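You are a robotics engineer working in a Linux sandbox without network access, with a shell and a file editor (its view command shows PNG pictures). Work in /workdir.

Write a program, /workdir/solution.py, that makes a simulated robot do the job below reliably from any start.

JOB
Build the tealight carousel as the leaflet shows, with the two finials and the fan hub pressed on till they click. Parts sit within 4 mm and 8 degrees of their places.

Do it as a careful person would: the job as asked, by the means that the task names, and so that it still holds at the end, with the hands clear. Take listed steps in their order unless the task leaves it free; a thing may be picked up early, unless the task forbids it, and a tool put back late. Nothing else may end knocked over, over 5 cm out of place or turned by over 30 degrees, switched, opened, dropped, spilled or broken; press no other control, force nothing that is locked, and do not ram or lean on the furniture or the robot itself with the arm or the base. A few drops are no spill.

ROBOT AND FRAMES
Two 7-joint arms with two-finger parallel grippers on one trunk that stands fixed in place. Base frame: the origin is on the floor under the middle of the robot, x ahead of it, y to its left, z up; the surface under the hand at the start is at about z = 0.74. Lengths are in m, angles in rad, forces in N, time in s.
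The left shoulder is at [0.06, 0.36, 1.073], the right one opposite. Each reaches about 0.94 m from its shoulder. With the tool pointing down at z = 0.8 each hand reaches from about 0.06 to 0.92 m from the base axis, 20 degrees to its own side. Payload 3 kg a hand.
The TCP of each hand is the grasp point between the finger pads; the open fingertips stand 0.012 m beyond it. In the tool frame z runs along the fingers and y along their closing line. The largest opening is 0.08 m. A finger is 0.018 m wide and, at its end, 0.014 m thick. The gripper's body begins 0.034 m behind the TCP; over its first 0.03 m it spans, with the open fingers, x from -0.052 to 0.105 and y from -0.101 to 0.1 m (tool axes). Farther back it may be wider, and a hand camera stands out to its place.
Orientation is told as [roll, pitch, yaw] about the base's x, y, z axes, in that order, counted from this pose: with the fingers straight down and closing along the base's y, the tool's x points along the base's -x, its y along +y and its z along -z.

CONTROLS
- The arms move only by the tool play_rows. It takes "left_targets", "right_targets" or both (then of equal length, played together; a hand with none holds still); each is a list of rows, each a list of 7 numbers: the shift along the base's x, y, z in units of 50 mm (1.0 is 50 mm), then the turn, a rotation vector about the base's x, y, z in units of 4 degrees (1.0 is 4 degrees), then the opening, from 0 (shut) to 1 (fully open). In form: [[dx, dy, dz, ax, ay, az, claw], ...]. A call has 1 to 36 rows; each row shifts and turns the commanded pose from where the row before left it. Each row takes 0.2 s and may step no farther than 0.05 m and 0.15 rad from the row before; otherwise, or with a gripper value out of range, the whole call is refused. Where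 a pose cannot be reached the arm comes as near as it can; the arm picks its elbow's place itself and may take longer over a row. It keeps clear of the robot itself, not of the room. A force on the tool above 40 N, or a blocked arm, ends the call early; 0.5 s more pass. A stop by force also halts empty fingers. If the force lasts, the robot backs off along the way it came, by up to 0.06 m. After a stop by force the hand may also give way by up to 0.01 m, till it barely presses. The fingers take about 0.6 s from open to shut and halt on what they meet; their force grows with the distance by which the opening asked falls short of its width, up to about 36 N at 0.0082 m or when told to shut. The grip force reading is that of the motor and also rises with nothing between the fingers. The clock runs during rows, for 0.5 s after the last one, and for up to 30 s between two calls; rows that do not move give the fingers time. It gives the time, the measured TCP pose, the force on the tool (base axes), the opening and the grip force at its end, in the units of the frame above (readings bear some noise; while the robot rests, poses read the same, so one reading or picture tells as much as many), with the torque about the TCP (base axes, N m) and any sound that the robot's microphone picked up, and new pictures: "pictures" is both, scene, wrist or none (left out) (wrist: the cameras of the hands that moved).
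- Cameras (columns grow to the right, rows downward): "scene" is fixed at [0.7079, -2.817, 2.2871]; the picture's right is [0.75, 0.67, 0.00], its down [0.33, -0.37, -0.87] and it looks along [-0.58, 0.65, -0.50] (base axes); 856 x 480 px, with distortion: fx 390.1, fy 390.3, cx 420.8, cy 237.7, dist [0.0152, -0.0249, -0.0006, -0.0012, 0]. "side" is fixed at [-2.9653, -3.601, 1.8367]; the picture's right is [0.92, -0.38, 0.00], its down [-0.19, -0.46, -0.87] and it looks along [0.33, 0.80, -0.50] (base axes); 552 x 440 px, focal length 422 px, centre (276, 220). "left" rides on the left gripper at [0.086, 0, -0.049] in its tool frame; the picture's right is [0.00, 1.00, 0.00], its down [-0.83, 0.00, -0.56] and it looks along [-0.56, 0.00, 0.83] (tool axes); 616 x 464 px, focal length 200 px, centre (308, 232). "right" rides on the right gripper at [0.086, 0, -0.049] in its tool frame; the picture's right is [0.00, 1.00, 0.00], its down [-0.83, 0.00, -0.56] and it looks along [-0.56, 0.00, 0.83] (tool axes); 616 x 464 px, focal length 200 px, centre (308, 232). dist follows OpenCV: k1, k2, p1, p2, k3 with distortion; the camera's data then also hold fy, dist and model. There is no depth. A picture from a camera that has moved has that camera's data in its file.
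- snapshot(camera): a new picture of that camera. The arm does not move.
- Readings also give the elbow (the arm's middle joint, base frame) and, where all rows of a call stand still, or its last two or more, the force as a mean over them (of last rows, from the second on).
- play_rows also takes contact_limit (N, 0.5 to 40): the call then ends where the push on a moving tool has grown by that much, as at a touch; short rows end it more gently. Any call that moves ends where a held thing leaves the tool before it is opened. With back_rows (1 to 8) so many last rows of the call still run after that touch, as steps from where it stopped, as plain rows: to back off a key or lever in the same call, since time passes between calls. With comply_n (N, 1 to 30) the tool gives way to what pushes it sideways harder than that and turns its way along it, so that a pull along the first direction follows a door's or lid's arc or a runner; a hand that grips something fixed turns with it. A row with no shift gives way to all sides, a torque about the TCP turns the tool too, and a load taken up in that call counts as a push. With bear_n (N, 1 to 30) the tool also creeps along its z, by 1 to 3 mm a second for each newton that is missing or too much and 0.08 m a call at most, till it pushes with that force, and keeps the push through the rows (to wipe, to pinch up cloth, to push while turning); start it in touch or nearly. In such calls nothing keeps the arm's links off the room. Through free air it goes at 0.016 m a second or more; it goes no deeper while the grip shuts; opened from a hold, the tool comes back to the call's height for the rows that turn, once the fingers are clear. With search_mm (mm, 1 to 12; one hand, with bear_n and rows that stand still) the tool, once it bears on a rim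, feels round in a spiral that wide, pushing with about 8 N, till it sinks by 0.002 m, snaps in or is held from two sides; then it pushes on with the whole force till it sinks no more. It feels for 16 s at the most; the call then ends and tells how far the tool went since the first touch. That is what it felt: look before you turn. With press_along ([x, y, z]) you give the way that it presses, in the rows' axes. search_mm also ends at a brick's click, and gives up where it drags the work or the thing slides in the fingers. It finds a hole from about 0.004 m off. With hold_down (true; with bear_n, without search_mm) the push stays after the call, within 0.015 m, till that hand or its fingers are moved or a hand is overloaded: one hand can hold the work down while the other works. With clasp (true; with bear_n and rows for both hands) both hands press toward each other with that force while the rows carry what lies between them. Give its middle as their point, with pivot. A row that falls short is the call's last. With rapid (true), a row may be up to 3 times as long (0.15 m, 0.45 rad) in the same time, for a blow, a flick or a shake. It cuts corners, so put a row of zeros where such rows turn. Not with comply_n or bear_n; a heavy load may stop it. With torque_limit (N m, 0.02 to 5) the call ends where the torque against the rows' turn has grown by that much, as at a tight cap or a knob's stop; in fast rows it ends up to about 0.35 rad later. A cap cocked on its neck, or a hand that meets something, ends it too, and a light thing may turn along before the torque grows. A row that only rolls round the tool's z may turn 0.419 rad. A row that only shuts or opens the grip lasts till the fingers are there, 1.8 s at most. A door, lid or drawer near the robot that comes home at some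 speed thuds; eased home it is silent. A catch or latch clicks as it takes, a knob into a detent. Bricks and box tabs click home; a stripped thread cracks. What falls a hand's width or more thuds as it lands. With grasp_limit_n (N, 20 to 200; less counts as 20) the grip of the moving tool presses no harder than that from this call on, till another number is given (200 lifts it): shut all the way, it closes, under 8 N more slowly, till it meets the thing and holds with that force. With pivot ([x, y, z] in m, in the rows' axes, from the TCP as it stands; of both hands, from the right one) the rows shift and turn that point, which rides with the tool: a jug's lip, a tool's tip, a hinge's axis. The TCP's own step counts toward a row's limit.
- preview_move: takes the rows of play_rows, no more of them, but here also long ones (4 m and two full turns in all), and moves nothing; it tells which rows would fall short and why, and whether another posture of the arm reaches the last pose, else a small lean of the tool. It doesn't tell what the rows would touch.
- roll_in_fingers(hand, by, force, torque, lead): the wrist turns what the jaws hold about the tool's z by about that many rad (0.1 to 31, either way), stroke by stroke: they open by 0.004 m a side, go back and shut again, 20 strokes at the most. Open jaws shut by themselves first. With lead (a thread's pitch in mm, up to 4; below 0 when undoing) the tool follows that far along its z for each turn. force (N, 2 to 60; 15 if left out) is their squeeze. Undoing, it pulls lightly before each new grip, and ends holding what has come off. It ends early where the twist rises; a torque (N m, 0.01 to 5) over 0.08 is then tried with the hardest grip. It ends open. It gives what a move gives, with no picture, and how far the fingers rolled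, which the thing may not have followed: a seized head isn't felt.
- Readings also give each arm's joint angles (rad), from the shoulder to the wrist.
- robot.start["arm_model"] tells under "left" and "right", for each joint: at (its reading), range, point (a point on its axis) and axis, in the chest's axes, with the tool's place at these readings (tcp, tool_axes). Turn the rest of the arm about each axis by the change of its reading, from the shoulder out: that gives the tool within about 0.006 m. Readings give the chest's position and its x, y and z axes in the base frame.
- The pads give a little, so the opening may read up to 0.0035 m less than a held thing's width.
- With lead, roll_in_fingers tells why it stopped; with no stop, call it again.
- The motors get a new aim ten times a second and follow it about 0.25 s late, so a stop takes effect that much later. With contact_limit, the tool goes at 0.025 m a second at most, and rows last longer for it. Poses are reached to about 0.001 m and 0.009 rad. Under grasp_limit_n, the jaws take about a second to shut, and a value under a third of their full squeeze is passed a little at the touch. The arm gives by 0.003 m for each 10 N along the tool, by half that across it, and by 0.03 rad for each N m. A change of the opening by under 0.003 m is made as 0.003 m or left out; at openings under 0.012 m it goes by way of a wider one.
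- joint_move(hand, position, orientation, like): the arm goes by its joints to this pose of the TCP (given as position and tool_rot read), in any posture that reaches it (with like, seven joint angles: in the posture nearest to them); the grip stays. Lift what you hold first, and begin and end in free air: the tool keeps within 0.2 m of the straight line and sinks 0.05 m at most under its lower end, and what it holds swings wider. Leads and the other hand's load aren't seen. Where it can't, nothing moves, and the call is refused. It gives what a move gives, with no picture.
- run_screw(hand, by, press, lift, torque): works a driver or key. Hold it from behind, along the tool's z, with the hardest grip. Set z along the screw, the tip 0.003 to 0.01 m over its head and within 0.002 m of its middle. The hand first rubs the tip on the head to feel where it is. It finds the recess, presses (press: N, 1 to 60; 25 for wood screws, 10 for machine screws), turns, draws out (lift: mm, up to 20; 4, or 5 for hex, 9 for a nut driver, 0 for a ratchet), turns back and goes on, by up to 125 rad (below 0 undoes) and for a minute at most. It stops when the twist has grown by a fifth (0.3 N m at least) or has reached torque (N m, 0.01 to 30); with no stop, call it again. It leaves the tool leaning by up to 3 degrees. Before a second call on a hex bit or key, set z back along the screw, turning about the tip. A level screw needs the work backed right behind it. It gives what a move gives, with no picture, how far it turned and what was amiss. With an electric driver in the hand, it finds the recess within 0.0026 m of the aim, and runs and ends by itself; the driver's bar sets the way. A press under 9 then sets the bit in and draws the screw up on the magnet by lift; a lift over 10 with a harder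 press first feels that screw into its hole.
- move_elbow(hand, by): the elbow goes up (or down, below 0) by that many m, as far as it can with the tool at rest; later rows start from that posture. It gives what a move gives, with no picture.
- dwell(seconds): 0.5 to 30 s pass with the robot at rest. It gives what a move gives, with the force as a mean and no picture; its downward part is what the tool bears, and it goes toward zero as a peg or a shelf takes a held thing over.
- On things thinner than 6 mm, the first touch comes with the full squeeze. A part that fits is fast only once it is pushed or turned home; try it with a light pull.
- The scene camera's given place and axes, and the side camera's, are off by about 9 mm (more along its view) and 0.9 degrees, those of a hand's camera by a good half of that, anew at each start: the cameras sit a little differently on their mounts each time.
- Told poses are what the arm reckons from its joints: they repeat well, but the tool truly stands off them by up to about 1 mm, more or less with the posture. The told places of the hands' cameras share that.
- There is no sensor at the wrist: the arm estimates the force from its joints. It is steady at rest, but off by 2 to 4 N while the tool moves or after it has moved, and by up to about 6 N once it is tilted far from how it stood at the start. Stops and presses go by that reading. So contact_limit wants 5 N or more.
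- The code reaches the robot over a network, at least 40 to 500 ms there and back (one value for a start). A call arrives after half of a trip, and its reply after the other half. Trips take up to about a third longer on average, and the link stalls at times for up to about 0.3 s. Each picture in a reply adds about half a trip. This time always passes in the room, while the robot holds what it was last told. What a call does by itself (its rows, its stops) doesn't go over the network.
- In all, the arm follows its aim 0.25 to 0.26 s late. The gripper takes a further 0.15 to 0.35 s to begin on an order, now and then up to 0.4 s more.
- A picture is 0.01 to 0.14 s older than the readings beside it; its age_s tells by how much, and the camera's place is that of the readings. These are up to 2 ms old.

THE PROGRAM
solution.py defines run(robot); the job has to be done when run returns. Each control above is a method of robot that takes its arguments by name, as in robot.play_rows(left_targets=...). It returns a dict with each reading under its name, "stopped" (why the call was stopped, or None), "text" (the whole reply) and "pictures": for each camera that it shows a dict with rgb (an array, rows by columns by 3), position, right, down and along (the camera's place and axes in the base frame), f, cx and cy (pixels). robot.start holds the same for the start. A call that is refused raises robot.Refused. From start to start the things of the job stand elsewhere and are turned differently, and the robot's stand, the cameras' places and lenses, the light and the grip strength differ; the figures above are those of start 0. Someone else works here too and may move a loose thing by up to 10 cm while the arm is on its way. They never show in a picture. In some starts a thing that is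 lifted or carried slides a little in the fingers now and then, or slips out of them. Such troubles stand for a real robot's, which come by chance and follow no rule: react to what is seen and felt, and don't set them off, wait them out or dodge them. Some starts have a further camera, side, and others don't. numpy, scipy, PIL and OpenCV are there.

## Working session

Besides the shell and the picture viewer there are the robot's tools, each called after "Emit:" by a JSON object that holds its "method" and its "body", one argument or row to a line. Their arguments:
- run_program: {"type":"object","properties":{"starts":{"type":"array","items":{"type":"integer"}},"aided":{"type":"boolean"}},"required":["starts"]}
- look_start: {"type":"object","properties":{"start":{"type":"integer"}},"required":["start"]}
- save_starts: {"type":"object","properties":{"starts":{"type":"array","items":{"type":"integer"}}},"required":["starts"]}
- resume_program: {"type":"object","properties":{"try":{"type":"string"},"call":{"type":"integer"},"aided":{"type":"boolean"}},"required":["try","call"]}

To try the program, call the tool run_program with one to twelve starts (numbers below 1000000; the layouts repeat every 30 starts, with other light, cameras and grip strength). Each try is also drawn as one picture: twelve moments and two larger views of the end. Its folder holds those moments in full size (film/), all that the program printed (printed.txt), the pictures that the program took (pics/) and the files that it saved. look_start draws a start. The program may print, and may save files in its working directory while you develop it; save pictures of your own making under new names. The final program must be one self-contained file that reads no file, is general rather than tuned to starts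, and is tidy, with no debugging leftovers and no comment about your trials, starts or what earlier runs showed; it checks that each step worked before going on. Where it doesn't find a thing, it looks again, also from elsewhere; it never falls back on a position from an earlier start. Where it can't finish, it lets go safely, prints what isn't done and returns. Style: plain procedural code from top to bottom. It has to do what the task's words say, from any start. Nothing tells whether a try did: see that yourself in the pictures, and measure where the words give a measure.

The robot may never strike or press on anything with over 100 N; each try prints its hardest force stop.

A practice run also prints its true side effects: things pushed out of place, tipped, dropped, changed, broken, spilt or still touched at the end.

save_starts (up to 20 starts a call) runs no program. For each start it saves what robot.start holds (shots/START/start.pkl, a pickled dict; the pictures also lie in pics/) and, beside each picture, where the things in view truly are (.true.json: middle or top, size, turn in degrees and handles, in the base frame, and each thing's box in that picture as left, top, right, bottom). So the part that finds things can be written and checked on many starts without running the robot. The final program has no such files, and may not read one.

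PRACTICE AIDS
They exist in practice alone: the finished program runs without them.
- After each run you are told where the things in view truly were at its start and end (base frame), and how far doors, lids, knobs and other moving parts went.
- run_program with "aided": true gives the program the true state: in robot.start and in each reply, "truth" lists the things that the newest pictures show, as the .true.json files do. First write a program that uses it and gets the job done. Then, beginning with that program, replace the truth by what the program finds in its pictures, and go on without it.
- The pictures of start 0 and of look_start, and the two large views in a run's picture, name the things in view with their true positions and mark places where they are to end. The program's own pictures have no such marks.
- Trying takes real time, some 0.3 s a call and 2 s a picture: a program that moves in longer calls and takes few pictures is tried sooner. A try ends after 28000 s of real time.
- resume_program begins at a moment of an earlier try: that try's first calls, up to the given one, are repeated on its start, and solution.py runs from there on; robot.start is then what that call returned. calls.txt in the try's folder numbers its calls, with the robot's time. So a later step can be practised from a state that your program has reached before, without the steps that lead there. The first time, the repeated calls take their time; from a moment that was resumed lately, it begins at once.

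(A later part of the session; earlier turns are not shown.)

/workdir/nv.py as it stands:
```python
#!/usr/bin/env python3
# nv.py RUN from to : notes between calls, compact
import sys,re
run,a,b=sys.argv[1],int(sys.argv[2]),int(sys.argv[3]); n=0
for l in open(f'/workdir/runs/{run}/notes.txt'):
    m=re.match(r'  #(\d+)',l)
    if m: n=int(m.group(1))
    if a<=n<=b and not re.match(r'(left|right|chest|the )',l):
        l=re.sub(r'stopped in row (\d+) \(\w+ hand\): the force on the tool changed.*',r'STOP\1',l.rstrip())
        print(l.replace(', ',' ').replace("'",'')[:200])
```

```bash
cd /workdir && for r in runs/018_*; do echo $r; grep -h "locate turntable\|^pins" $r/notes.txt | cut -c1-130 | head -14; done; ./rv.py 018_start70 379-381 400 4
```

```text
runs/018_start62
locate turntable 2 0.96 [-0.5, -0.7, 0.5, -1.4, 0.4, 0.2] [0.5696, -0.3149, 0.7588] tilt 1.4
runs/018_start63
locate turntable 2 0.98 [-0.1, -0.7, 0.4, 0.4, 0.0, -0.1] [0.6799, -0.3204, 0.758] tilt 0.4
locate turntable 2 0.82 [0.5, -0.6, 1.2, 0.1, 0.5, 0.9] [0.6241, -0.0116, 0.76] tilt 0.5
locate turntable 3 0.78 [0.2, -0.1, -0.1, 0.6, 0.3, -0.2] [0.6243, -0.0117, 0.7599] tilt 1.1
locate turntable 2 0.83 [-1.2, 0.4, 0.4, -0.5, -2.9, -1.6] [0.6231, -0.0113, 0.7603] tilt 2.1
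locate turntable 3 0.85 [0.2, -0.4, 0.1, -0.1, -0.1, -0.0] [0.6233, -0.0117, 0.7604] tilt 2.2
locate turntable 2 0.92 [0.4, 1.5, -0.1, -2.3, 4.1, -0.8] [0.6237, -0.0102, 0.7602] tilt 2.9
locate turntable 3 0.93 [-0.1, 0.0, -0.1, 0.0, 0.0, 0.1] [0.6236, -0.0102, 0.7602] tilt 2.9
locate turntable 3 0.81 [-0.9, 0.1, 0.8, 1.4, -0.3, 0.0] [0.6228, -0.0101, 0.7609] tilt 1.8
pins [0.6229, -0.0907, 0.8716] [0.6238, 0.0695, 0.8715] tip [0.6264, -0.0082, 0.8908] 0.16020329924352714
locate turntable 4 0.93 [-0.1, 0.1, 0.0, 1.1, -1.0, -0.0] [0.6227, -0.01, 0.7609] tilt 0.7
pins [0.6229, -0.0905, 0.8719] [0.6238, 0.0695, 0.8717] tip [0.6241, -0.0107, 0.8909] 0.16008444177978093
runs/018_start65
locate turntable 2 0.95 [0.0, -0.5, 0.7, -0.1, 0.2, -0.1] [0.579, -0.1706, 0.7591] tilt 0.3
locate turntable 2 0.82 [-0.0, -0.0, 1.3, -0.7, 0.5, 0.2] [0.5274, 0.15, 0.7606] tilt 0.8
locate turntable 3 0.88 [0.2, 0.0, -0.1, -0.0, -0.1, -0.0] [0.5276, 0.15, 0.7605] tilt 0.8
locate turntable 2 0.94 [-0.9, 0.3, 0.1, -0.3, -2.2, -0.5] [0.5267, 0.1503, 0.7605] tilt 2.1
locate turntable 3 0.93 [-0.1, -0.0, 0.2, -0.1, 0.1, -0.1] [0.5265, 0.1503, 0.7607] tilt 2.0
locate turntable 2 0.94 [-0.2, -0.9, -1.1, 3.3, 3.5, 2.1] [0.5263, 0.1494, 0.7596] tilt 2.8
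locate turntable 3 0.92 [-0.1, -0.2, 0.2, -0.1, 0.1, 0.0] [0.5262, 0.1492, 0.7598] tilt 2.8
locate turntable 3 0.93 [0.8, 1.7, 0.0, -2.5, -1.6, -0.0] [0.5268, 0.1501, 0.76] tilt 0.5
pins [0.5334, 0.0709, 0.8716] [0.5203, 0.2298, 0.871] tip [0.5274, 0.1511, 0.89] 0.1594319481535908
locate turntable 4 0.9 [-0.0, -0.0, 0.0, 0.0, 0.0, 0.0] [0.5268, 0.1501, 0.76] tilt 0.5
pins [0.5334, 0.0709, 0.8717] [0.5203, 0.2298, 0.871] tip [0.5274, 0.1511, 0.89] 0.1594063212015017
locate turntable 4 0.82 [1.0, -3.8, 0.5, 8.8, -3.0, 0.0] [0.5278, 0.1462, 0.7606] tilt 8.8
runs/018_start66
locate turntable 2 0.99 [0.0, -0.5, 0.2, -0.1, 0.2, 1.2] [0.5696, -0.3149, 0.7589] tilt 0.2
locate turntable 2 0.93 [0.0, -0.2, 1.2, -0.1, 0.2, 0.0] [0.5191, 0.0139, 0.7609] tilt 0.2
locate turntable 3 0.83 [0.2, -0.4, 0.0, -0.2, -0.1, 0.1] [0.5193, 0.0135, 0.7609] tilt 0.3
locate turntable 2 0.85 [-0.1, 0.8, 0.0, -1.9, 2.4, -0.1] [0.5192, 0.0143, 0.7609] tilt 3.3
locate turntable 3 0.86 [0.2, 0.1, -0.2, 0.0, -0.1, 0.0] [0.5194, 0.0143, 0.7607] tilt 3.2
locate turntable 2 0.8 [-0.4, 0.1, 0.1, -0.2, -3.4, -4.1] [0.519, 0.0145, 0.7608] tilt 2.4
locate turntable 3 0.83 [-0.6, 0.2, 0.4, 0.2, 0.1, 0.7] [0.5184, 0.0147, 0.7613] tilt 2.2
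locate turntable 3 0.95 [0.2, 0.6, -0.8, 2.0, 1.1, -0.0] [0.5189, 0.0152, 0.7606] tilt 0.4
pins [0.5153, -0.0644, 0.8718] [0.5226, 0.0951, 0.8713] tip [0.5197, 0.0155, 0.8906] 0.15969788337735785
locate turntable 4 0.93 [0.1, 0.0, -0.1, 0.0, -0.0, 0.0] [0.519, 0.0152, 0.7605] tilt 0.3
pins [0.5153, -0.0644, 0.8719] [0.5224, 0.0949, 0.8707] tip [0.5197, 0.0155, 0.8905] 0.1594921216450333
locate turntable 4 0.23 [-5.3, -1.5, 3.3, 1.6, -2.0, 17.8] [0.5537, 0.0341, 0.7639] tilt 2.2
locate turntable 4 0.71 [0.4, 2.9, 0.2, 1.0, 1.0, -19.7] [0.5588, 0.0343, 0.758] tilt 1.4
locate turntable 4 0.78 [-0.4, 4.0, 2.3, 0.5, -0.2, 0.5] [0.5579, 0.0353, 0.7601] tilt 0.6
runs/018_start67
locate turntable 2 0.99 [-0.0, -0.6, 0.1, -0.3, 0.2, 0.1] [0.6204, -0.2153, 0.7587] tilt 0.4
locate turntable 2 0.86 [0.6, -0.0, 0.8, -0.2, 0.6, -0.0] [0.5384, 0.1186, 0.7603] tilt 0.6
locate turntable 3 0.82 [0.2, -0.0, -0.0, -0.1, -0.0, 0.0] [0.5386, 0.1186, 0.7603] tilt 0.6
locate turntable 2 0.95 [-1.4, 0.2, 0.2, -0.3, -2.0, -2.1] [0.5372, 0.1188, 0.7605] tilt 1.6
locate turntable 3 0.94 [-0.1, -0.1, 0.0, 0.1, -0.2, 0.1] [0.5371, 0.1187, 0.7605] tilt 1.7
locate turntable 2 0.9 [0.5, -0.5, -0.2, 2.8, 2.3, 1.1] [0.5376, 0.1182, 0.7602] tilt 2.4
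locate turntable 3 0.94 [-0.0, -0.0, 0.0, 0.0, 0.1, -0.0] [0.5375, 0.1182, 0.7603] tilt 2.4
locate turntable 3 0.74 [0.6, 1.2, 0.8, -2.2, 1.1, 0.0] [0.5381, 0.119, 0.7609] tilt 1.8
pins [0.5329, 0.0394, 0.8719] [0.5418, 0.1988, 0.8714] tip [0.5423, 0.1187, 0.8909] 0.159648229018483
locate turntable 4 0.93 [-0.1, -0.1, -0.4, -1.1, -1.1, -0.0] [0.538, 0.1189, 0.7605] tilt 1.3
pins [0.533, 0.0395, 0.8721] [0.5417, 0.1988, 0.8714] tip [0.5397, 0.1212, 0.8905] 0.15956650095401925
runs/018_start68
locate turntable 2 0.96 [-0.2, -1.2, 1.2, -0.1, 0.4, 0.2] [0.6702, -0.2147, 0.7597] tilt 0.4
locate turntable 2 0.8 [-0.2, 0.0, 1.1, 0.2, 0.1, 0.1] [0.6526, 0.106, 0.7616] tilt 0.3
locate turntable 3 0.76 [0.2, -0.0, -0.1, -0.1, -0.0, -0.0] [0.6527, 0.106, 0.7615] tilt 0.2
locate turntable 2 0.97 [-0.9, -0.2, 0.2, -0.7, -3.0, -2.2] [0.6519, 0.1058, 0.7617] tilt 3.0
locate turntable 3 0.99 [-0.1, 0.1, -0.1, 0.1, 0.2, 0.0] [0.6518, 0.1059, 0.7616] tilt 2.8
locate turntable 2 0.86 [-0.4, -0.2, -1.9, 2.7, 1.2, 1.8] [0.6514, 0.1057, 0.7597] tilt 2.7
locate turntable 3 0.88 [-0.1, 0.1, 0.2, 0.1, 1.4, 0.4] [0.6513, 0.1058, 0.76] tilt 2.4
locate turntable 3 0.92 [0.3, 0.3, 0.2, -2.3, 0.6, -0.0] [0.6514, 0.1065, 0.7605] tilt 0.4
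pins [0.6514, 0.1861, 0.8717] [0.653, 0.0268, 0.8719] tip [0.6524, 0.1063, 0.8904] 0.1592890423574732
locate turntable 4 0.88 [-0.0, -0.0, 0.1, 0.0, 0.0, 0.0] [0.6513, 0.1065, 0.7605] tilt 0.5
pins [0.6514, 0.186, 0.8713] [0.653, 0.0266, 0.8716] tip [0.6524, 0.1063, 0.8905] 0.1594706878109358
locate turntable 4 0.77 [1.8, 2.7, -0.5, 0.9, 0.5, -0.0] [0.6531, 0.1092, 0.76] tilt 1.3
locate turntable 1 0.72 [1.3, -0.7, 1.4, 3.3, -3.7, -21.6] [0.6381, 0.0489, 0.7619] tilt 4.8
locate turntable 4 0.4 [0.9, -0.2, -0.6, 2.3, -1.9, -34.8] [0.7077, 0.0516, 0.7599] tilt 2.9
runs/018_start70
locate turntable 2 0.96 [-0.2, -0.6, -0.2, -1.1, 0.7, 0.1] [0.5197, -0.2154, 0.7588] tilt 1.3
locate turntable 2 0.93 [0.6, 0.1, 1.3, -0.3, 0.7, 0.3] [0.4292, 0.1084, 0.7602] tilt 0.7
locate turntable 3 0.89 [0.1, 0.0, -0.0, 0.1, -0.1, -0.1] [0.4293, 0.1084, 0.7602] tilt 0.6
locate turntable 2 0.96 [-1.1, -0.3, -0.1, 0.9, -2.2, -2.0] [0.4283, 0.1081, 0.7602] tilt 1.8
locate turntable 3 0.95 [0.2, -0.2, 0.0, -0.0, -0.1, 0.2] [0.4285, 0.1079, 0.7602] tilt 1.8
locate turntable 2 0.84 [0.3, 1.1, 1.2, -5.0, 3.3, 0.1] [0.4287, 0.109, 0.7614] tilt 4.7
locate turntable 3 0.89 [0.0, 0.1, -0.1, 0.0, 0.0, 0.0] [0.4288, 0.1091, 0.7613] tilt 4.7
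locate turntable 3 0.82 [-0.4, -1.0, 0.2, -0.2, 1.9, -0.0] [0.4283, 0.1088, 0.762] tilt 5.8
pins [0.4164, 0.1877, 0.8721] [0.4404, 0.0298, 0.8726] tip [0.4363, 0.1191, 0.8914] 0.15973402900598738
locate turntable 4 0.86 [0.0, -0.0, 0.1, -0.0, 0.0, 0.0] [0.4284, 0.1088, 0.7621] tilt 5.8
pins [0.4164, 0.1877, 0.8723] [0.4404, 0.03, 0.8729] tip [0.4364, 0.1192, 0.8915] 0.159537727318327
locate turntable 3 0.83 [0.1, -0.1, 0.0, 0.3, -0.3, -0.0] [0.4285, 0.1086, 0.7622] tilt 5.3
pins [0.4167, 0.1877, 0.8724] [0.4408, 0.0297, 0.873] tip [0.4357, 0.1183, 0.8916] 0.15987365179032628
locate turntable 4 0.85 [0.1, 0.0, 0.1, -0.0, -0.0, 0.0] [0.4286, 0.1087, 0.7623] tilt 5.3
runs/018_start71
locate turntable 4 0.9 [1.0, 0.1, 1.8, -0.1, -0.2, 1.2] [0.7312, -0.2284, 0.7594] tilt 0.2
locate turntable 4 0.8 [2.0, 0.0, 1.2, 0.2, 0.4, -3.7] [0.7321, -0.2286, 0.7588] tilt 0.4
locate turntable 2 0.94 [-0.3, -0.4, 0.8, 0.3, -0.0, 0.4] [0.7299, -0.229, 0.7585] tilt 0.3
locate turntable 2 0.9 [0.3, -1.2, 1.3, 0.3, 0.2, -0.1] [0.6662, 0.0849, 0.7608] tilt 0.4
locate turntable 3 0.91 [0.2, 0.1, -0.0, -0.0, -0.0, 0.1] [0.6664, 0.0851, 0.7607] tilt 0.3
locate turntable 2 0.98 [-1.0, 1.1, 0.5, -1.0, -1.2, -2.8] [0.6654, 0.0861, 0.7613] tilt 1.2
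locate turntable 3 0.98 [0.1, -0.0, -0.5, -0.2, -1.8, -0.0] [0.6655, 0.0861, 0.7608] tilt 2.9
locate turntable 2 0.82 [-0.1, -0.1, 0.4, 3.1, 3.2, 1.5] [0.6654, 0.086, 0.7612] tilt 2.2
locate turntable 3 0.84 [0.1, -0.3, 0.3, -0.0, 1.4, 0.7] [0.6655, 0.0858, 0.7615] tilt 2.8
locate turntable 3 0.75 [0.2, 1.6, 0.5, 0.5, 0.7, 0.0] [0.6663, 0.0867, 0.7622] tilt 3.6
pins [0.6662, 0.0065, 0.8721] [0.6665, 0.1661, 0.8719] tip [0.672, 0.0807, 0.8919] 0.15965476216228783
locate turntable 4 0.77 [-0.0, 0.0, 0.3, -0.0, 0.0, -0.0] [0.6663, 0.0867, 0.7625] tilt 3.6
pins [0.6662, 0.0067, 0.8724] [0.6665, 0.1661, 0.872] tip [0.672, 0.0807, 0.8922] 0.15942243451372926
locate turntable 3 0.65 [-0.2, 0.0, -0.1, -0.6, -0.0, -0.0] [0.6661, 0.0867, 0.7624] tilt 3.2bash: ./rv.py: Permission denied
```

View /workdir/v/r.png

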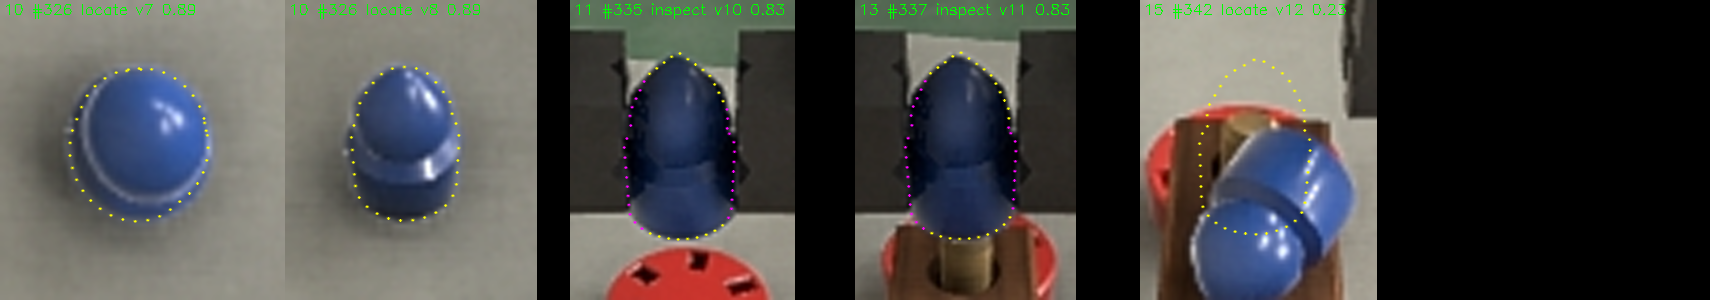

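```bash
cd /workdir && chmod +x rv.py && python3 rv.py 018_start70 turntable:locate 380 5
```

```text
(no output)
```

View /workdir/v/r.png

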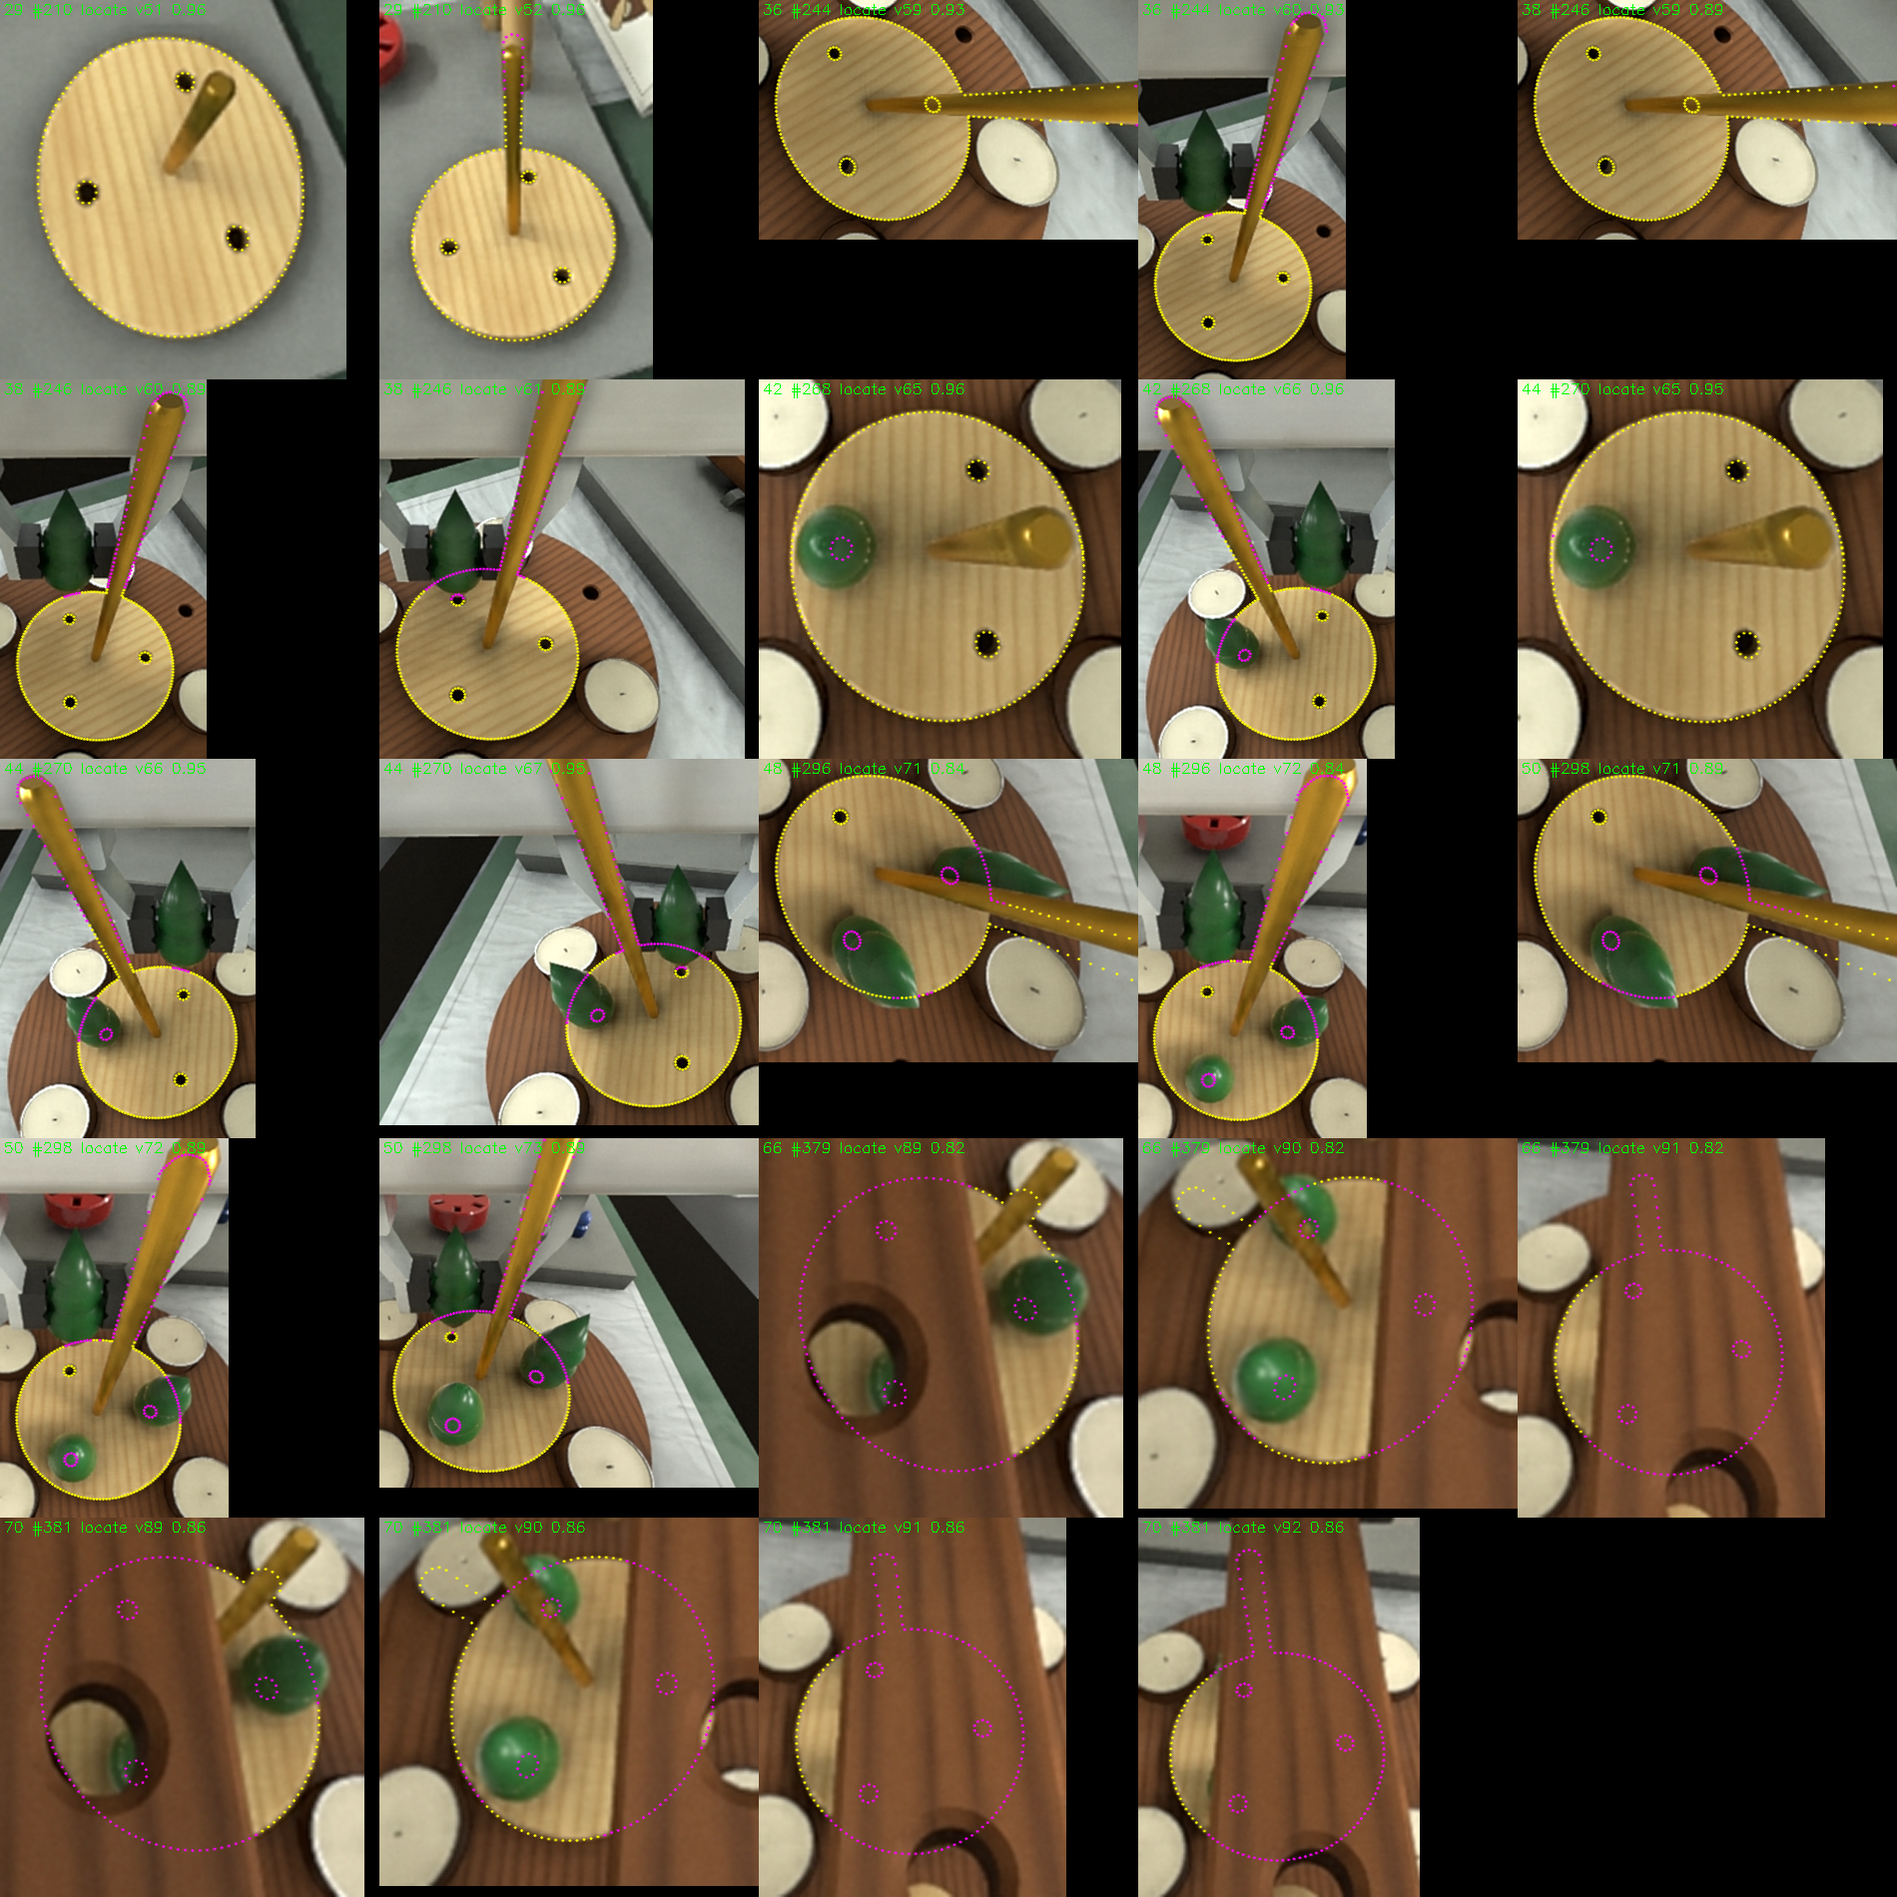

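```bash
cd /workdir && ./nv.py 018_start62 98 120 | cut -c1-170; echo ......; ./nv.py 018_start62 200 230 | cut -c1-170
```

```text
  #98 p l 5  t=181.4 [0.453 0.1732 0.8117] [0.1 -0.2 -75.2] F [0.6 -1.7 0.6] w 0.0502 0.1
  #99 p l 6 {contact_limit: 7} t=183.2 [0.4532 0.1729 0.7819] [0.1 -0.2 -75.2] F [1.3 -0.8 0.6] w 0.0502 0.1
  #100 p l 2  t=184.7 [0.453 0.1731 0.7814] [-0.2 0.2 -75.2] F [1.4 -0.8 0.1] w 0.0362 31.6
  #101 p l 4  t=186.1 [0.4531 0.1731 0.7975] [-0.2 0.2 -75.2] F [0.4 -1.2 -1.1] w 0.0362 31.0
  #103 p l 11  t=189.0 [0.4935 -0.0488 0.8165] [-0.2 0.1 -89.3] F [0.8 -0.2 0.0] w 0.0 23.5 stopped in row 9 (left hand): the held thing left the tool; the commanded pose
  #104 p l 2  t=190.4 [0.4933 -0.0485 0.8163] [-0.1 0.1 -89.2] F [0.8 -0.1 0.2] w 0.0504 0.1
  #105 p l 6  t=192.3 [0.4936 -0.0484 0.8507] [-0.2 0.1 -89.2] F [0.8 -1.7 0.1] w 0.0504 0.0
SAY setback tealight at call 105
forget tealight [0.4934 -0.0485 0.795] False
  preview right hand would fall short: row 14 15 16 17 18 20 21 22 23 24 25 26 27 (row 14: the arm would meet the other arm; short by 0.021 m and 0.035 rad; no clear post
  preview right hand would fall short: row 15 16 17 19 20 21 22 23 24 25 26 (row 15: the arm would meet the other arm; short by 0.02 m and 0.017 rad; no clear posture rea
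  preview right hand would fall short: row 16 17 18 20 21 22 23 24 25 26 27 (row 16: the arm would meet the other arm; short by 0.019 m and 0.087 rad; no clear posture re
  preview right hand would fall short: row 17 18 19 20 21 22 23 24 25 26 27 28 29 30 (row 17: the arm would meet the other arm; short by 0.007 m and 0.052 rad; no clear p
searched [0.4934 -0.0491 0.81] 0 {hub: 1 finial: 2 tree: 3 turntable: 1 pillar: 2 beam: 1 vane: 6 tealight: 3}
  #111 p l 22  t=198.6 [0.615 0.0142 0.9016] [0.0 0.2 147.9] F [-0.4 -1.6 0.5] w 0.0799 0.0
  #112 p l 2  t=199.7 [0.615 0.0141 0.9016] [0.0 0.2 148.0] F [-0.4 -1.6 0.5] w 0.0799 0.1    PIC30
  #114 p l 16  t=203.9 [0.6079 0.046 0.9009] [0.0 0.1 -122.0] F [1.0 -0.9 0.8] w 0.0799 0.1
  #115 p l 2  t=204.9 [0.6078 0.046 0.9008] [0.0 0.1 -122.1] F [1.0 -0.9 0.8] w 0.0799 0.1    PIC31
  #117 p l 16  t=209.2 [0.5744 0.0393 0.9013] [0.2 -0.1 -32.0] F [0.9 -0.1 -0.6] w 0.0799 0.2
  #118 p l 2  t=210.2 [0.5744 0.0394 0.9013] [0.1 -0.1 -32.0] F [0.8 0.0 -0.6] w 0.0799 0.0    PIC32
  #120 p l 16  t=214.4 [0.5814 0.0051 0.9015] [0.1 0.1 58.0] F [2.1 1.2 0.3] w 0.0799 0.1
......
  #200 p r 2  t=359.4 [0.5685 -0.2418 0.9349] [0.1 0.0 75.0] F [0.7 1.9 0.6] w 0.017 0.0    PIC52
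  #202 p r 7  t=361.7 [0.57 -0.3147 0.9248] [0.1 0.0 75.0] F [1.0 1.2 0.0] w 0.017 0.1
  #203 p r 2  t=362.8 [0.5701 -0.3146 0.9245] [0.1 0.0 75.0] F [0.6 1.2 0.2] w 0.017 0.1    PIC53
locate turntable 2 0.96 [-0.5 -0.7 0.5 -1.4 0.4 0.2] [0.5696 -0.3149 0.7588] tilt 1.4
   shown 327 0.96
   shown 153 0.92
  #204 p r 5  t=364.7 [0.5704 -0.3123 0.906] [-0.2 1.3 75.0] F [-1.2 0.9 1.7] w 0.017 0.0
  #205 p r 7 {contact_limit: 7} t=366.8 [0.5706 -0.3122 0.8757] [-0.2 1.3 75.0] F [0.2 1.7 1.1] w 0.017 0.1
  #206 p r 2  t=368.2 [0.5705 -0.3122 0.8757] [-0.2 1.3 75.5] F [-0.5 2.1 0.8] w 0.0055 31.4
  #207 p r 6  t=370.1 [0.5704 -0.3124 0.8975] [-0.2 1.3 75.5] F [0.7 1.3 -0.8] w 0.0055 30.5
  #209 p r 25  t=371.8 [0.5701 -0.3126 0.9595] [-0.4 1.2 75.5] F [0.0 2.6 -1.0] w 0.0 24.2 stopped in row 4 (right hand): the held thing left the tool; the commanded pose
  #210 p r 2  t=373.2 [0.5703 -0.3127 0.9594] [-0.2 1.3 75.5] F [0.2 2.1 -0.5] w 0.017 0.1
  #211 p r 6  t=375.1 [0.57 -0.3128 0.9935] [-0.2 1.3 75.5] F [-1.0 1.7 -0.6] w 0.017 0.0
SAY setback turntable at call 211
forget turntable [0.5702 -0.3154 0.8426] False
  #213 p r 29  t=382.4 [0.5728 -0.2896 0.9007] [-0.2 0.0 -84.6] F [-2.2 2.2 -0.9] w 0.0799 0.0
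  #214 p r 2  t=383.5 [0.5728 -0.2897 0.901] [-0.2 0.0 -84.6] F [-2.1 2.3 -0.9] w 0.0799 0.1    PIC54
  #216 p r 16  t=387.7 [0.5502 -0.3151 0.9018] [0.1 -0.1 5.1] F [0.5 1.9 0.0] w 0.0799 0.1
  #217 p r 2  t=388.7 [0.5502 -0.315 0.9016] [0.1 -0.1 5.1] F [0.5 1.8 -0.1] w 0.0799 0.2    PIC55
  #219 p r 16  t=392.9 [0.5757 -0.3362 0.9015] [-0.1 0.0 95.2] F [-1.0 1.1 -0.5] w 0.0799 0.1
  #220 p r 2  t=393.9 [0.5757 -0.3362 0.9015] [-0.1 0.0 95.1] F [-1.0 1.1 -0.5] w 0.0799 0.0    PIC56
  #222 p r 16  t=398.1 [0.5972 -0.31 0.9005] [0.2 0.1 -174.7] F [-0.4 2.0 -0.7] w 0.0799 0.1
  #223 p r 2  t=399.2 [0.5972 -0.31 0.9006] [0.2 0.1 -174.7] F [-0.4 2.0 -0.7] w 0.0799 0.0    PIC57
   shown 205 0.39
locate base 4 0.9 [1.7 4.2 -0.6 0.0 0.0 -2.8] [0.5166 0.0305 0.7597] tilt 0.0
   shown 202 0.9
   shown 598 0.77
   shown 72 0.92
   shown 61 0.87
   shown 156 0.75
   shown 159 0.64
   shown 171 0.82
   shown 338 0.79
   shown 318 0.65
   shown 418 0.7
   shown 53 0.89
   shown 14 0.58
   shown 14 0.43
   shown 15 0.55
   shown 14 0.42
   shown 12 0.35
   shown 14 0.22
   shown 46 0.44
locate tealight 4 0.54 [2.9 0.1 0.0 0.0 0.0 -0.0] [0.5756 0.0743 0.7533] tilt 0.0
   shown 44 0.51
   shown 119 0.31
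locate tealight 4 0.72 [1.6 3.8 0.1 0.0 0.0 0.0] [0.4588 -0.0178 0.7534] tilt 0.0
   shown 120 0.72
   shown 67 0.29
locate tealight 4 0.64 [5.1 4.0 0.3 0.0 0.0 -0.0] [0.4628 0.0789 0.7536] tilt 0.0
forget tealight [0.4577 0.0748 0.7533] True
   shown 51 0.85
   shown 219 0.64
  cand turntable False [58.5582 -338.25 6.7343] 0 score 0.91 good 0.91 low 3.8
searched [0.5737 -0.3126 0.8516] 4 {hub: 1 finial: 2 tree: 3 turntable: 1 pillar: 2 beam: 1 vane: 6 tealight: 3}
  #225 p r 36  t=411.4 [0.5975 -0.3827 0.9309] [0.2 -0.1 -72.3] F [-0.1 3.5 0.2] w 0.0799 0.0
  #226 p r 6  t=413.2 [0.5976 -0.389 0.9018] [-0.2 0.0 -95.6] F [-1.0 2.4 -0.1] w 0.0799 0.1
  #227 p r 2  t=414.3 [0.5975 -0.389 0.9016] [-0.2 0.0 -95.6] F [-0.9 2.0 -0.3] w 0.0799 0.0    PIC58
  #229 p r 16  t=418.4 [0.5716 -0.411 0.9007] [0.0 -0.1 -5.9] F [-0.8 1.5 0.2] w 0.0799 0.1
  #230 p r 2  t=419.5 [0.5716 -0.411 0.9009] [0.0 -0.1 -5.9] F [-0.9 1.7 0.6] w 0.0799 0.0    PIC59
```

```bash
cd /workdir && grep -n "SAY\|CHECKPOINT\|^searched\|^forget\|^choose\|held thing left" runs/018_start62/notes.txt | sed -n 1,80p | cut -c1-150 | sed "s/'//g; s/, / /g"; grep -c "held thing left" runs/018_*/notes.txt
```

```text
70:CHECKPOINT 65 tealight real 85
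71:choose tealight 1.08 left [0.6362 0.1685 0.7803 -15.0 0.0 0.0] [0.5721 0.0744 0.7746 -75.1241 0.0 0.0]
105:CHECKPOINT 89 tealight real 111
106:choose tealight 0.98 left [0.4531 0.1723 0.7801 -75.0 0.0 0.0] [0.4568 -0.0217 0.7746 -90.326 0.0 0.0]
118:  #103 p l 11  t=189.0 [0.4935 -0.0488 0.8165] [-0.2 0.1 -89.3] F [0.8 -0.2 0.0] w 0.0 23.5 stopped in row 9 (left hand): the held thing lef
121:SAY setback tealight at call 105 
122:forget tealight [0.4934 -0.0485 0.795] False
127:searched [0.4934 -0.0491 0.81] 0 {hub: 1 finial: 2 tree: 3 turntable: 1 pillar: 2 beam: 1 vane: 6 tealight: 3}
161:searched [0.5945 0.0262 0.7601] 4 {hub: 1 finial: 2 tree: 3 turntable: 1 pillar: 2 beam: 1 vane: 6 tealight: 4}
162:CHECKPOINT 121 tealight real 134
163:choose tealight 1.13 left [0.523 0.1724 0.7804 -60.0 0.0 0.0] [0.4568 -0.0217 0.7746 -90.326 0.0 0.0]
199:CHECKPOINT 145 tealight real 154
200:choose tealight 1.02 left [0.3448 0.2171 0.7805 -75.0 0.0 0.0] [0.4576 0.0749 0.7744 -75.1603 0.0 0.0]
234:CHECKPOINT 169 tealight real 171
235:choose tealight 1.05 left [0.4831 0.0098 0.7825 -90.0 0.0 0.0] [0.5724 -0.0222 0.7746 -75.1909 0.0 0.0]
273:CHECKPOINT 194 turntable real 201
274:choose turntable 0.6 right [0.5701 -0.3142 0.8748 75.0 0.0 0.0] [0.5149 0.0263 0.8768 74.6755 0.0 0.0]
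287:  #209 p r 25  t=371.8 [0.5701 -0.3126 0.9595] [-0.4 1.2 75.5] F [0.0 2.6 -1.0] w 0.0 24.2 stopped in row 4 (right hand): the held thing lef
290:SAY setback turntable at call 211 
291:forget turntable [0.5702 -0.3154 0.8426] False
327:forget tealight [0.4577 0.0748 0.7533] True
331:searched [0.5737 -0.3126 0.8516] 4 {hub: 1 finial: 2 tree: 3 turntable: 1 pillar: 2 beam: 1 vane: 6 tealight: 3}
367:searched [0.5949 -0.4137 0.7603] 4 {hub: 1 finial: 2 tree: 3 turntable: 1 pillar: 2 beam: 1 vane: 6 tealight: 3}
405:searched [0.5949 -0.1937 0.7603] 4 {hub: 1 finial: 2 tree: 3 turntable: 1 pillar: 2 beam: 1 vane: 6 tealight: 3}
443:searched [0.3749 -0.4137 0.7603] 4 {hub: 1 finial: 2 tree: 3 turntable: 1 pillar: 2 beam: 1 vane: 6 tealight: 3}
484:searched [0.3749 -0.1937 0.7603] 4 {hub: 1 finial: 2 tree: 3 turntable: 1 pillar: 2 beam: 1 vane: 6 tealight: 4}
485:CHECKPOINT 274 tealight real 299
486:choose tealight inf
487:choose tealight inf
528:searched [0.5149 0.0263 0.7603] 4 {hub: 1 finial: 2 tree: 3 turntable: 1 pillar: 2 beam: 1 vane: 6 tealight: 4}
529:CHECKPOINT 289 tealight real 318
530:choose tealight inf
531:choose tealight inf
572:searched [0.5149 0.0263 0.7603] 4 {hub: 1 finial: 2 tree: 3 turntable: 1 pillar: 2 beam: 1 vane: 6 tealight: 4}
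runs/018_start62/notes.txt:2
runs/018_start63/notes.txt:0
runs/018_start65/notes.txt:1
runs/018_start66/notes.txt:0
runs/018_start67/notes.txt:0
runs/018_start68/notes.txt:0
runs/018_start70/notes.txt:0
runs/018_start71/notes.txt:0
```

```bash
cd /workdir && ./nv.py 018_start68 548 563 | cut -c1-170; python3 rv.py 018_start68 560-563 500 3; for r in runs/018_*; do echo $r $(grep -B1 "^CHECKPOINT" $r/notes.txt | grep shown | awk '{print $2":"$3}' | tr '\n' ' '); done
```

```text
  #548 p l 6 {contact_limit: 7} t=946.3 [0.5166 0.4131 0.7904] [-0.1 3.5 90.9] F [1.4 0.9 2.2] w 0.022 0.0
  #549 p l 2  t=947.5 [0.517 0.413 0.7905] [-0.2 3.5 90.9] F [2.7 0.6 2.5] w 0.0091 35.9
  #550 p l 5  t=949.1 [0.5169 0.4132 0.8083] [-0.2 3.5 90.9] F [0.9 1.0 -1.3] w 0.0091 36.2
  #552 p l 28  t=955.6 [0.7305 0.1092 0.9688] [0.3 -1.3 -28.2] F [1.1 1.6 0.7] w 0.0091 36.0
  #553 p l 2  t=956.6 [0.7305 0.1093 0.9688] [0.3 -1.3 -28.2] F [1.1 1.7 0.7] w 0.0091 35.5    PIC139
  #554 p l 6  t=958.5 [0.679 0.0919 0.9648] [-0.4 -1.2 -28.7] F [0.0 0.8 0.7] w 0.0091 36.9
  #555 p l 2  t=959.5 [0.6791 0.0918 0.9644] [-0.4 -1.2 -28.7] F [0.1 0.9 0.7] w 0.0091 35.9    PIC140
inspect vane 0.9 [-0.5 0.2 2.7 -0.1 -2.1 0.2]
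locate hub 2 0.8 [-0.3 -1.4 -0.1 -0.6 -0.2 0.0] [0.6479 0.107 0.8827] tilt 1.8
   shown 182 0.81
   shown 75 0.83
  #556 p l 6  t=961.4 [0.6776 0.0907 0.9436] [-0.6 0.6 -28.3] F [1.2 1.1 0.9] w 0.0091 36.2
  #557 p l 2  t=962.4 [0.6778 0.0908 0.9438] [-0.6 0.6 -28.3] F [1.1 1.2 0.9] w 0.0091 36.3    PIC141
inspect vane 0.87 [0.0 0.2 -0.2 0.1 0.0 0.2]
locate hub 3 0.86 [0.0 0.1 0.0 0.3 -0.3 0.3] [0.648 0.1071 0.8827] tilt 1.8
   shown 257 0.87
   shown 72 0.94
  #558 p l 2  t=963.5 [0.678 0.0907 0.9394] [-0.3 0.2 -27.8] F [0.4 1.3 1.1] w 0.0091 35.7
over [0.2 -0.2 13.1 -0.2 -0.0 -0.0]
  #559 p l 18 {bear_n: 10 press_along: [0 0 -1]} t=967.7 [0.6792 0.0907 0.9253] [-0.2 0.0 -27.9] F [1.1 1.0 9.8] w 0.0091 35.8
inserted vane [1.3691 -0.2311 -1.0185]
  #560 p l 2  t=969.5 [0.6791 0.0907 0.9254] [-0.3 0.2 -27.8] F [0.0 1.5 2.5] w 0.022 0.2
  #561 p l 6  t=971.3 [0.6779 0.0911 0.9552] [-0.3 0.2 -27.8] F [0.6 0.4 -0.1] w 0.022 0.1
  #562 p l 2  t=972.2 [0.678 0.0911 0.9555] [-0.3 0.2 -27.8] F [0.6 0.4 -0.2] w 0.022 0.0    PIC142
   shown 71 0.29
locate vane 1 0.97 [4.4 -1.7 0.2 1.6 4.0 0.2] [0.6702 0.0959 0.9091] tilt 2.6
SAY setback vane at call 562
forget vane [0.6658 0.0976 0.9089] True
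runs/018_start62 136:0.55 116:0.67 137:0.53 134:0.71
runs/018_start63 140:0.66 140:0.66 145:0.77 160:0.64 196:0.88 74:0.55 73:0.69 73:0.73 110:0.7 120:0.86 157:0.54 48:0.9 47:0.89 283:0.91 180:0.85 178:0.85 178:0.88 173:0.93 67:0.94
runs/018_start65 139:0.67 136:0.65 152:0.71 138:0.61 190:0.81 59:0.81 74:0.75 59:0.74 88:0.59 100:0.94 156:0.61 39:0.95 38:0.92 224:0.97 176:0.88 176:0.91 173:0.93 173:0.98 67:0.58
runs/018_start66 137:0.65 135:0.73 137:0.5 134:0.72 193:0.91 75:0.58 70:0.56 72:0.76 107:0.74 113:0.6 156:0.68 45:0.88 45:0.73 275:0.93 171:0.82 173:0.85 176:0.93 172:0.51 182:0.91
runs/018_start67 167:0.68 170:0.78 165:0.5 168:0.76 166:0.92 75:0.56 81:0.73 80:0.78 106:0.52 122:0.65 157:0.68 49:0.84 47:0.91 281:0.81 201:0.9 201:0.94 203:0.92 201:0.89 86:0.5
runs/018_start68 139:0.61 138:0.64 139:0.51 141:0.52 187:0.89 70:0.65 68:0.71 63:0.73 98:0.93 121:0.5 156:0.72 39:0.69 40:0.52 234:0.95 181:0.9 178:0.92 177:0.92 171:0.98 69:0.64
runs/018_start70 141:0.63 141:0.72 142:0.74 140:0.68 176:0.78 59:0.79 60:0.74 64:0.45 81:0.53 83:0.63 156:0.53 28:0.71 39:0.87 234:0.66 183:0.89 184:0.9 189:0.93 76:0.56 184:0.98
runs/018_start71 145:0.68 144:0.55 144:0.6 142:0.58 200:0.85 62:0.64 67:0.75 66:0.58 112:0.93 109:0.93 157:0.84 40:0.82 40:0.88 229:0.93 187:0.83 184:0.84 183:0.96
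```

View /workdir/v/r.png

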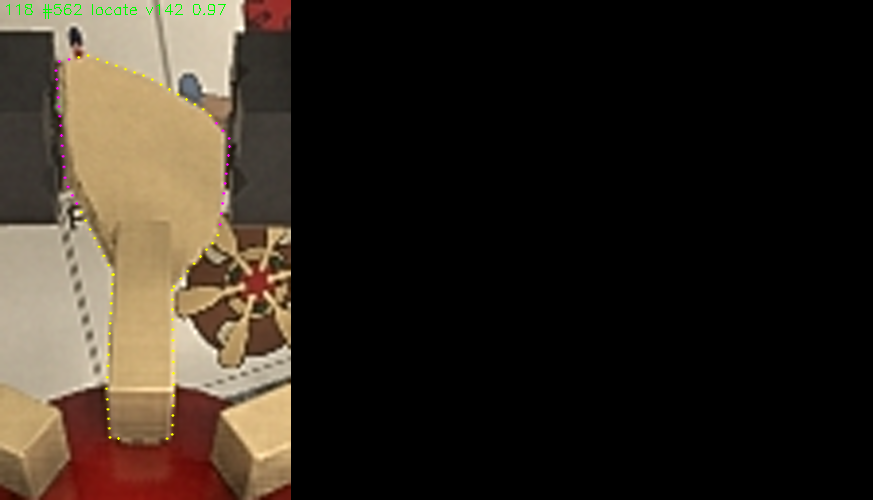

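```bash
cd /workdir && grep -n "SAY\|CHECKPOINT\|held thing left" runs/018_start71/notes.txt | cut -c1-100 | sed -n 8,32p | tr '\n' ';'; echo; ./nv.py 018_start71 800 811 | cut -c1-170; grep  "SAY\|CHECKPOINT\|held thing left" runs/018_start65/notes.txt | cut -c1-60 | head -34| tr '\n' ';'
```

```text
486:CHECKPOINT 258 tree real 332;524:CHECKPOINT 283 tree real 366;561:CHECKPOINT 307 tree real 403;602:CHECKPOINT 335 pillar real 444;641:CHECKPOINT 361 pillar real 471;681:CHECKPOINT 387 beam real 502;936:SAY setback beam at call 485 ;996:CHECKPOINT 497 beam real 683;1255:SAY setback beam at call 597 ;1313:CHECKPOINT 609 beam real 869;1367:CHECKPOINT 637 finial real 897;1401:CHECKPOINT 662 finial real 923;1436:CHECKPOINT 688 hub real 951;1470:CHECKPOINT 713 vane real 979;1508:CHECKPOINT 738 vane real 1004;1545:CHECKPOINT 762 vane real 1027;1582:CHECKPOINT 786 vane real 1050;1618:SAY setback vane at call 810 ;1841:CHECKPOINT 846 vane real 1124;1996:SAY setback vane at call 914 ;2735:CHECKPOINT 1053 tealight real 1532;3569:CHECKPOINT 1205 tealight real 1865;
  #800 p l 23  t=1989.6 [0.6791 0.0495 0.9686] [0.3 0.2 -150.5] F [0.0 -0.5 1.3] w 0.0092 27.9
  #801 p l 2  t=1991.1 [0.6789 0.0496 0.9685] [0.3 0.2 -150.5] F [0.0 -0.5 1.3] w 0.0092 27.5    PIC208
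  #802 p l 6  t=1993.6 [0.6946 0.1036 0.9639] [0.3 0.2 -150.5] F [0.3 -0.9 0.4] w 0.0092 28.7
  #803 p l 2  t=1995.0 [0.6945 0.1037 0.9636] [0.3 0.2 -150.5] F [0.0 -0.9 0.3] w 0.0092 28.2    PIC209
inspect vane 0.93 [-0.0 0.4 0.8 0.9 0.2 -0.3]
locate hub 2 0.71 [2.0 0.5 -0.7 -0.3 -3.0 -1.7] [0.6663 0.0872 0.883] tilt 3.3
   shown 46 0.73
   shown 17 0.57
  #804 p l 6  t=1997.6 [0.6943 0.1041 0.9418] [2.7 2.2 -152.8] F [-0.9 -0.3 1.6] w 0.0092 28.1
  #805 p l 2  t=1999.0 [0.6944 0.1043 0.9419] [2.7 2.2 -152.7] F [-0.8 -0.3 1.6] w 0.0092 27.7    PIC210
inspect vane 0.99 [-0.1 -0.1 -0.1 0.2 -0.1 -0.0]
locate hub 3 0.77 [0.7 -0.1 0.1 0.4 -0.3 1.1] [0.667 0.0871 0.8831] tilt 3.5
   shown 57 0.79
   shown 13 0.62
  #806 p l 2  t=2000.8 [0.6947 0.1042 0.9384] [3.2 2.9 -151.4] F [0.0 -0.5 1.4] w 0.0092 27.8
over [-0.3 -0.5 12.9 -0.2 -0.1 -0.0]
  #807 p l 18 {bear_n: 10 press_along: [0 0 -1]} t=2005.5 [0.6965 0.1039 0.9252] [3.4 2.9 -151.3] F [0.1 -0.5 9.6] w 0.0092 28.5
inserted vane [1.5099 -0.7502 -0.2528]
  #808 p l 2  t=2007.8 [0.6965 0.1038 0.9252] [3.2 2.9 -151.4] F [0.0 -0.8 0.6] w 0.0221 0.1
  #809 p l 6  t=2010.1 [0.6949 0.1047 0.9536] [3.2 2.9 -151.3] F [-0.6 -0.1 -0.3] w 0.0221 0.1
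  #810 p l 2  t=2011.5 [0.6949 0.1048 0.9537] [3.2 2.9 -151.3] F [-0.6 -0.2 -0.2] w 0.0221 0.1    PIC211
   shown 179 0.24
locate vane 1 0.89 [1.9 0.9 0.2 -2.5 6.3 -0.1] [0.6857 0.0982 0.9099] tilt 3.9
SAY setback vane at call 810
forget vane [0.6838 0.0973 0.9097] True
CHECKPOINT 65 tealight real 103;CHECKPOINT 89 tealight real 126;CHECKPOINT 113 tealight real 143;SAY setback tealight at call 152 shunt;CHECKPOINT 168 tealight real 199;  #181 p r 14  t=305.2 [0.3954, -0.1878, 0.8061] [0.5, 16.5,;SAY setback tealight at call 183 shunt;CHECKPOINT 195 tealight real 222;CHECKPOINT 220 tealight real 242;SAY setback tealight at call 233 shunt;CHECKPOINT 243 tealight real 272;SAY setback tealight at call 265 shunt;CHECKPOINT 277 tealight real 308;CHECKPOINT 305 turntable real 332;CHECKPOINT 331 tree real 357;CHECKPOINT 356 tree real 392;CHECKPOINT 380 tree real 425;CHECKPOINT 407 pillar real 464;CHECKPOINT 432 pillar real 483;CHECKPOINT 457 beam real 504;CHECKPOINT 485 finial real 529;CHECKPOINT 510 finial real 555;CHECKPOINT 535 hub real 577;CHECKPOINT 560 vane real 603;CHECKPOINT 584 vane real 624;CHECKPOINT 608 vane real 646;CHECKPOINT 632 vane real 669;CHECKPOINT 656 vane real 691;CHECKPOINT 680 vane real 715;CHECKPOINT 855 tealight real 930;CHECKPOINT 1008 tealight real 1111;
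```

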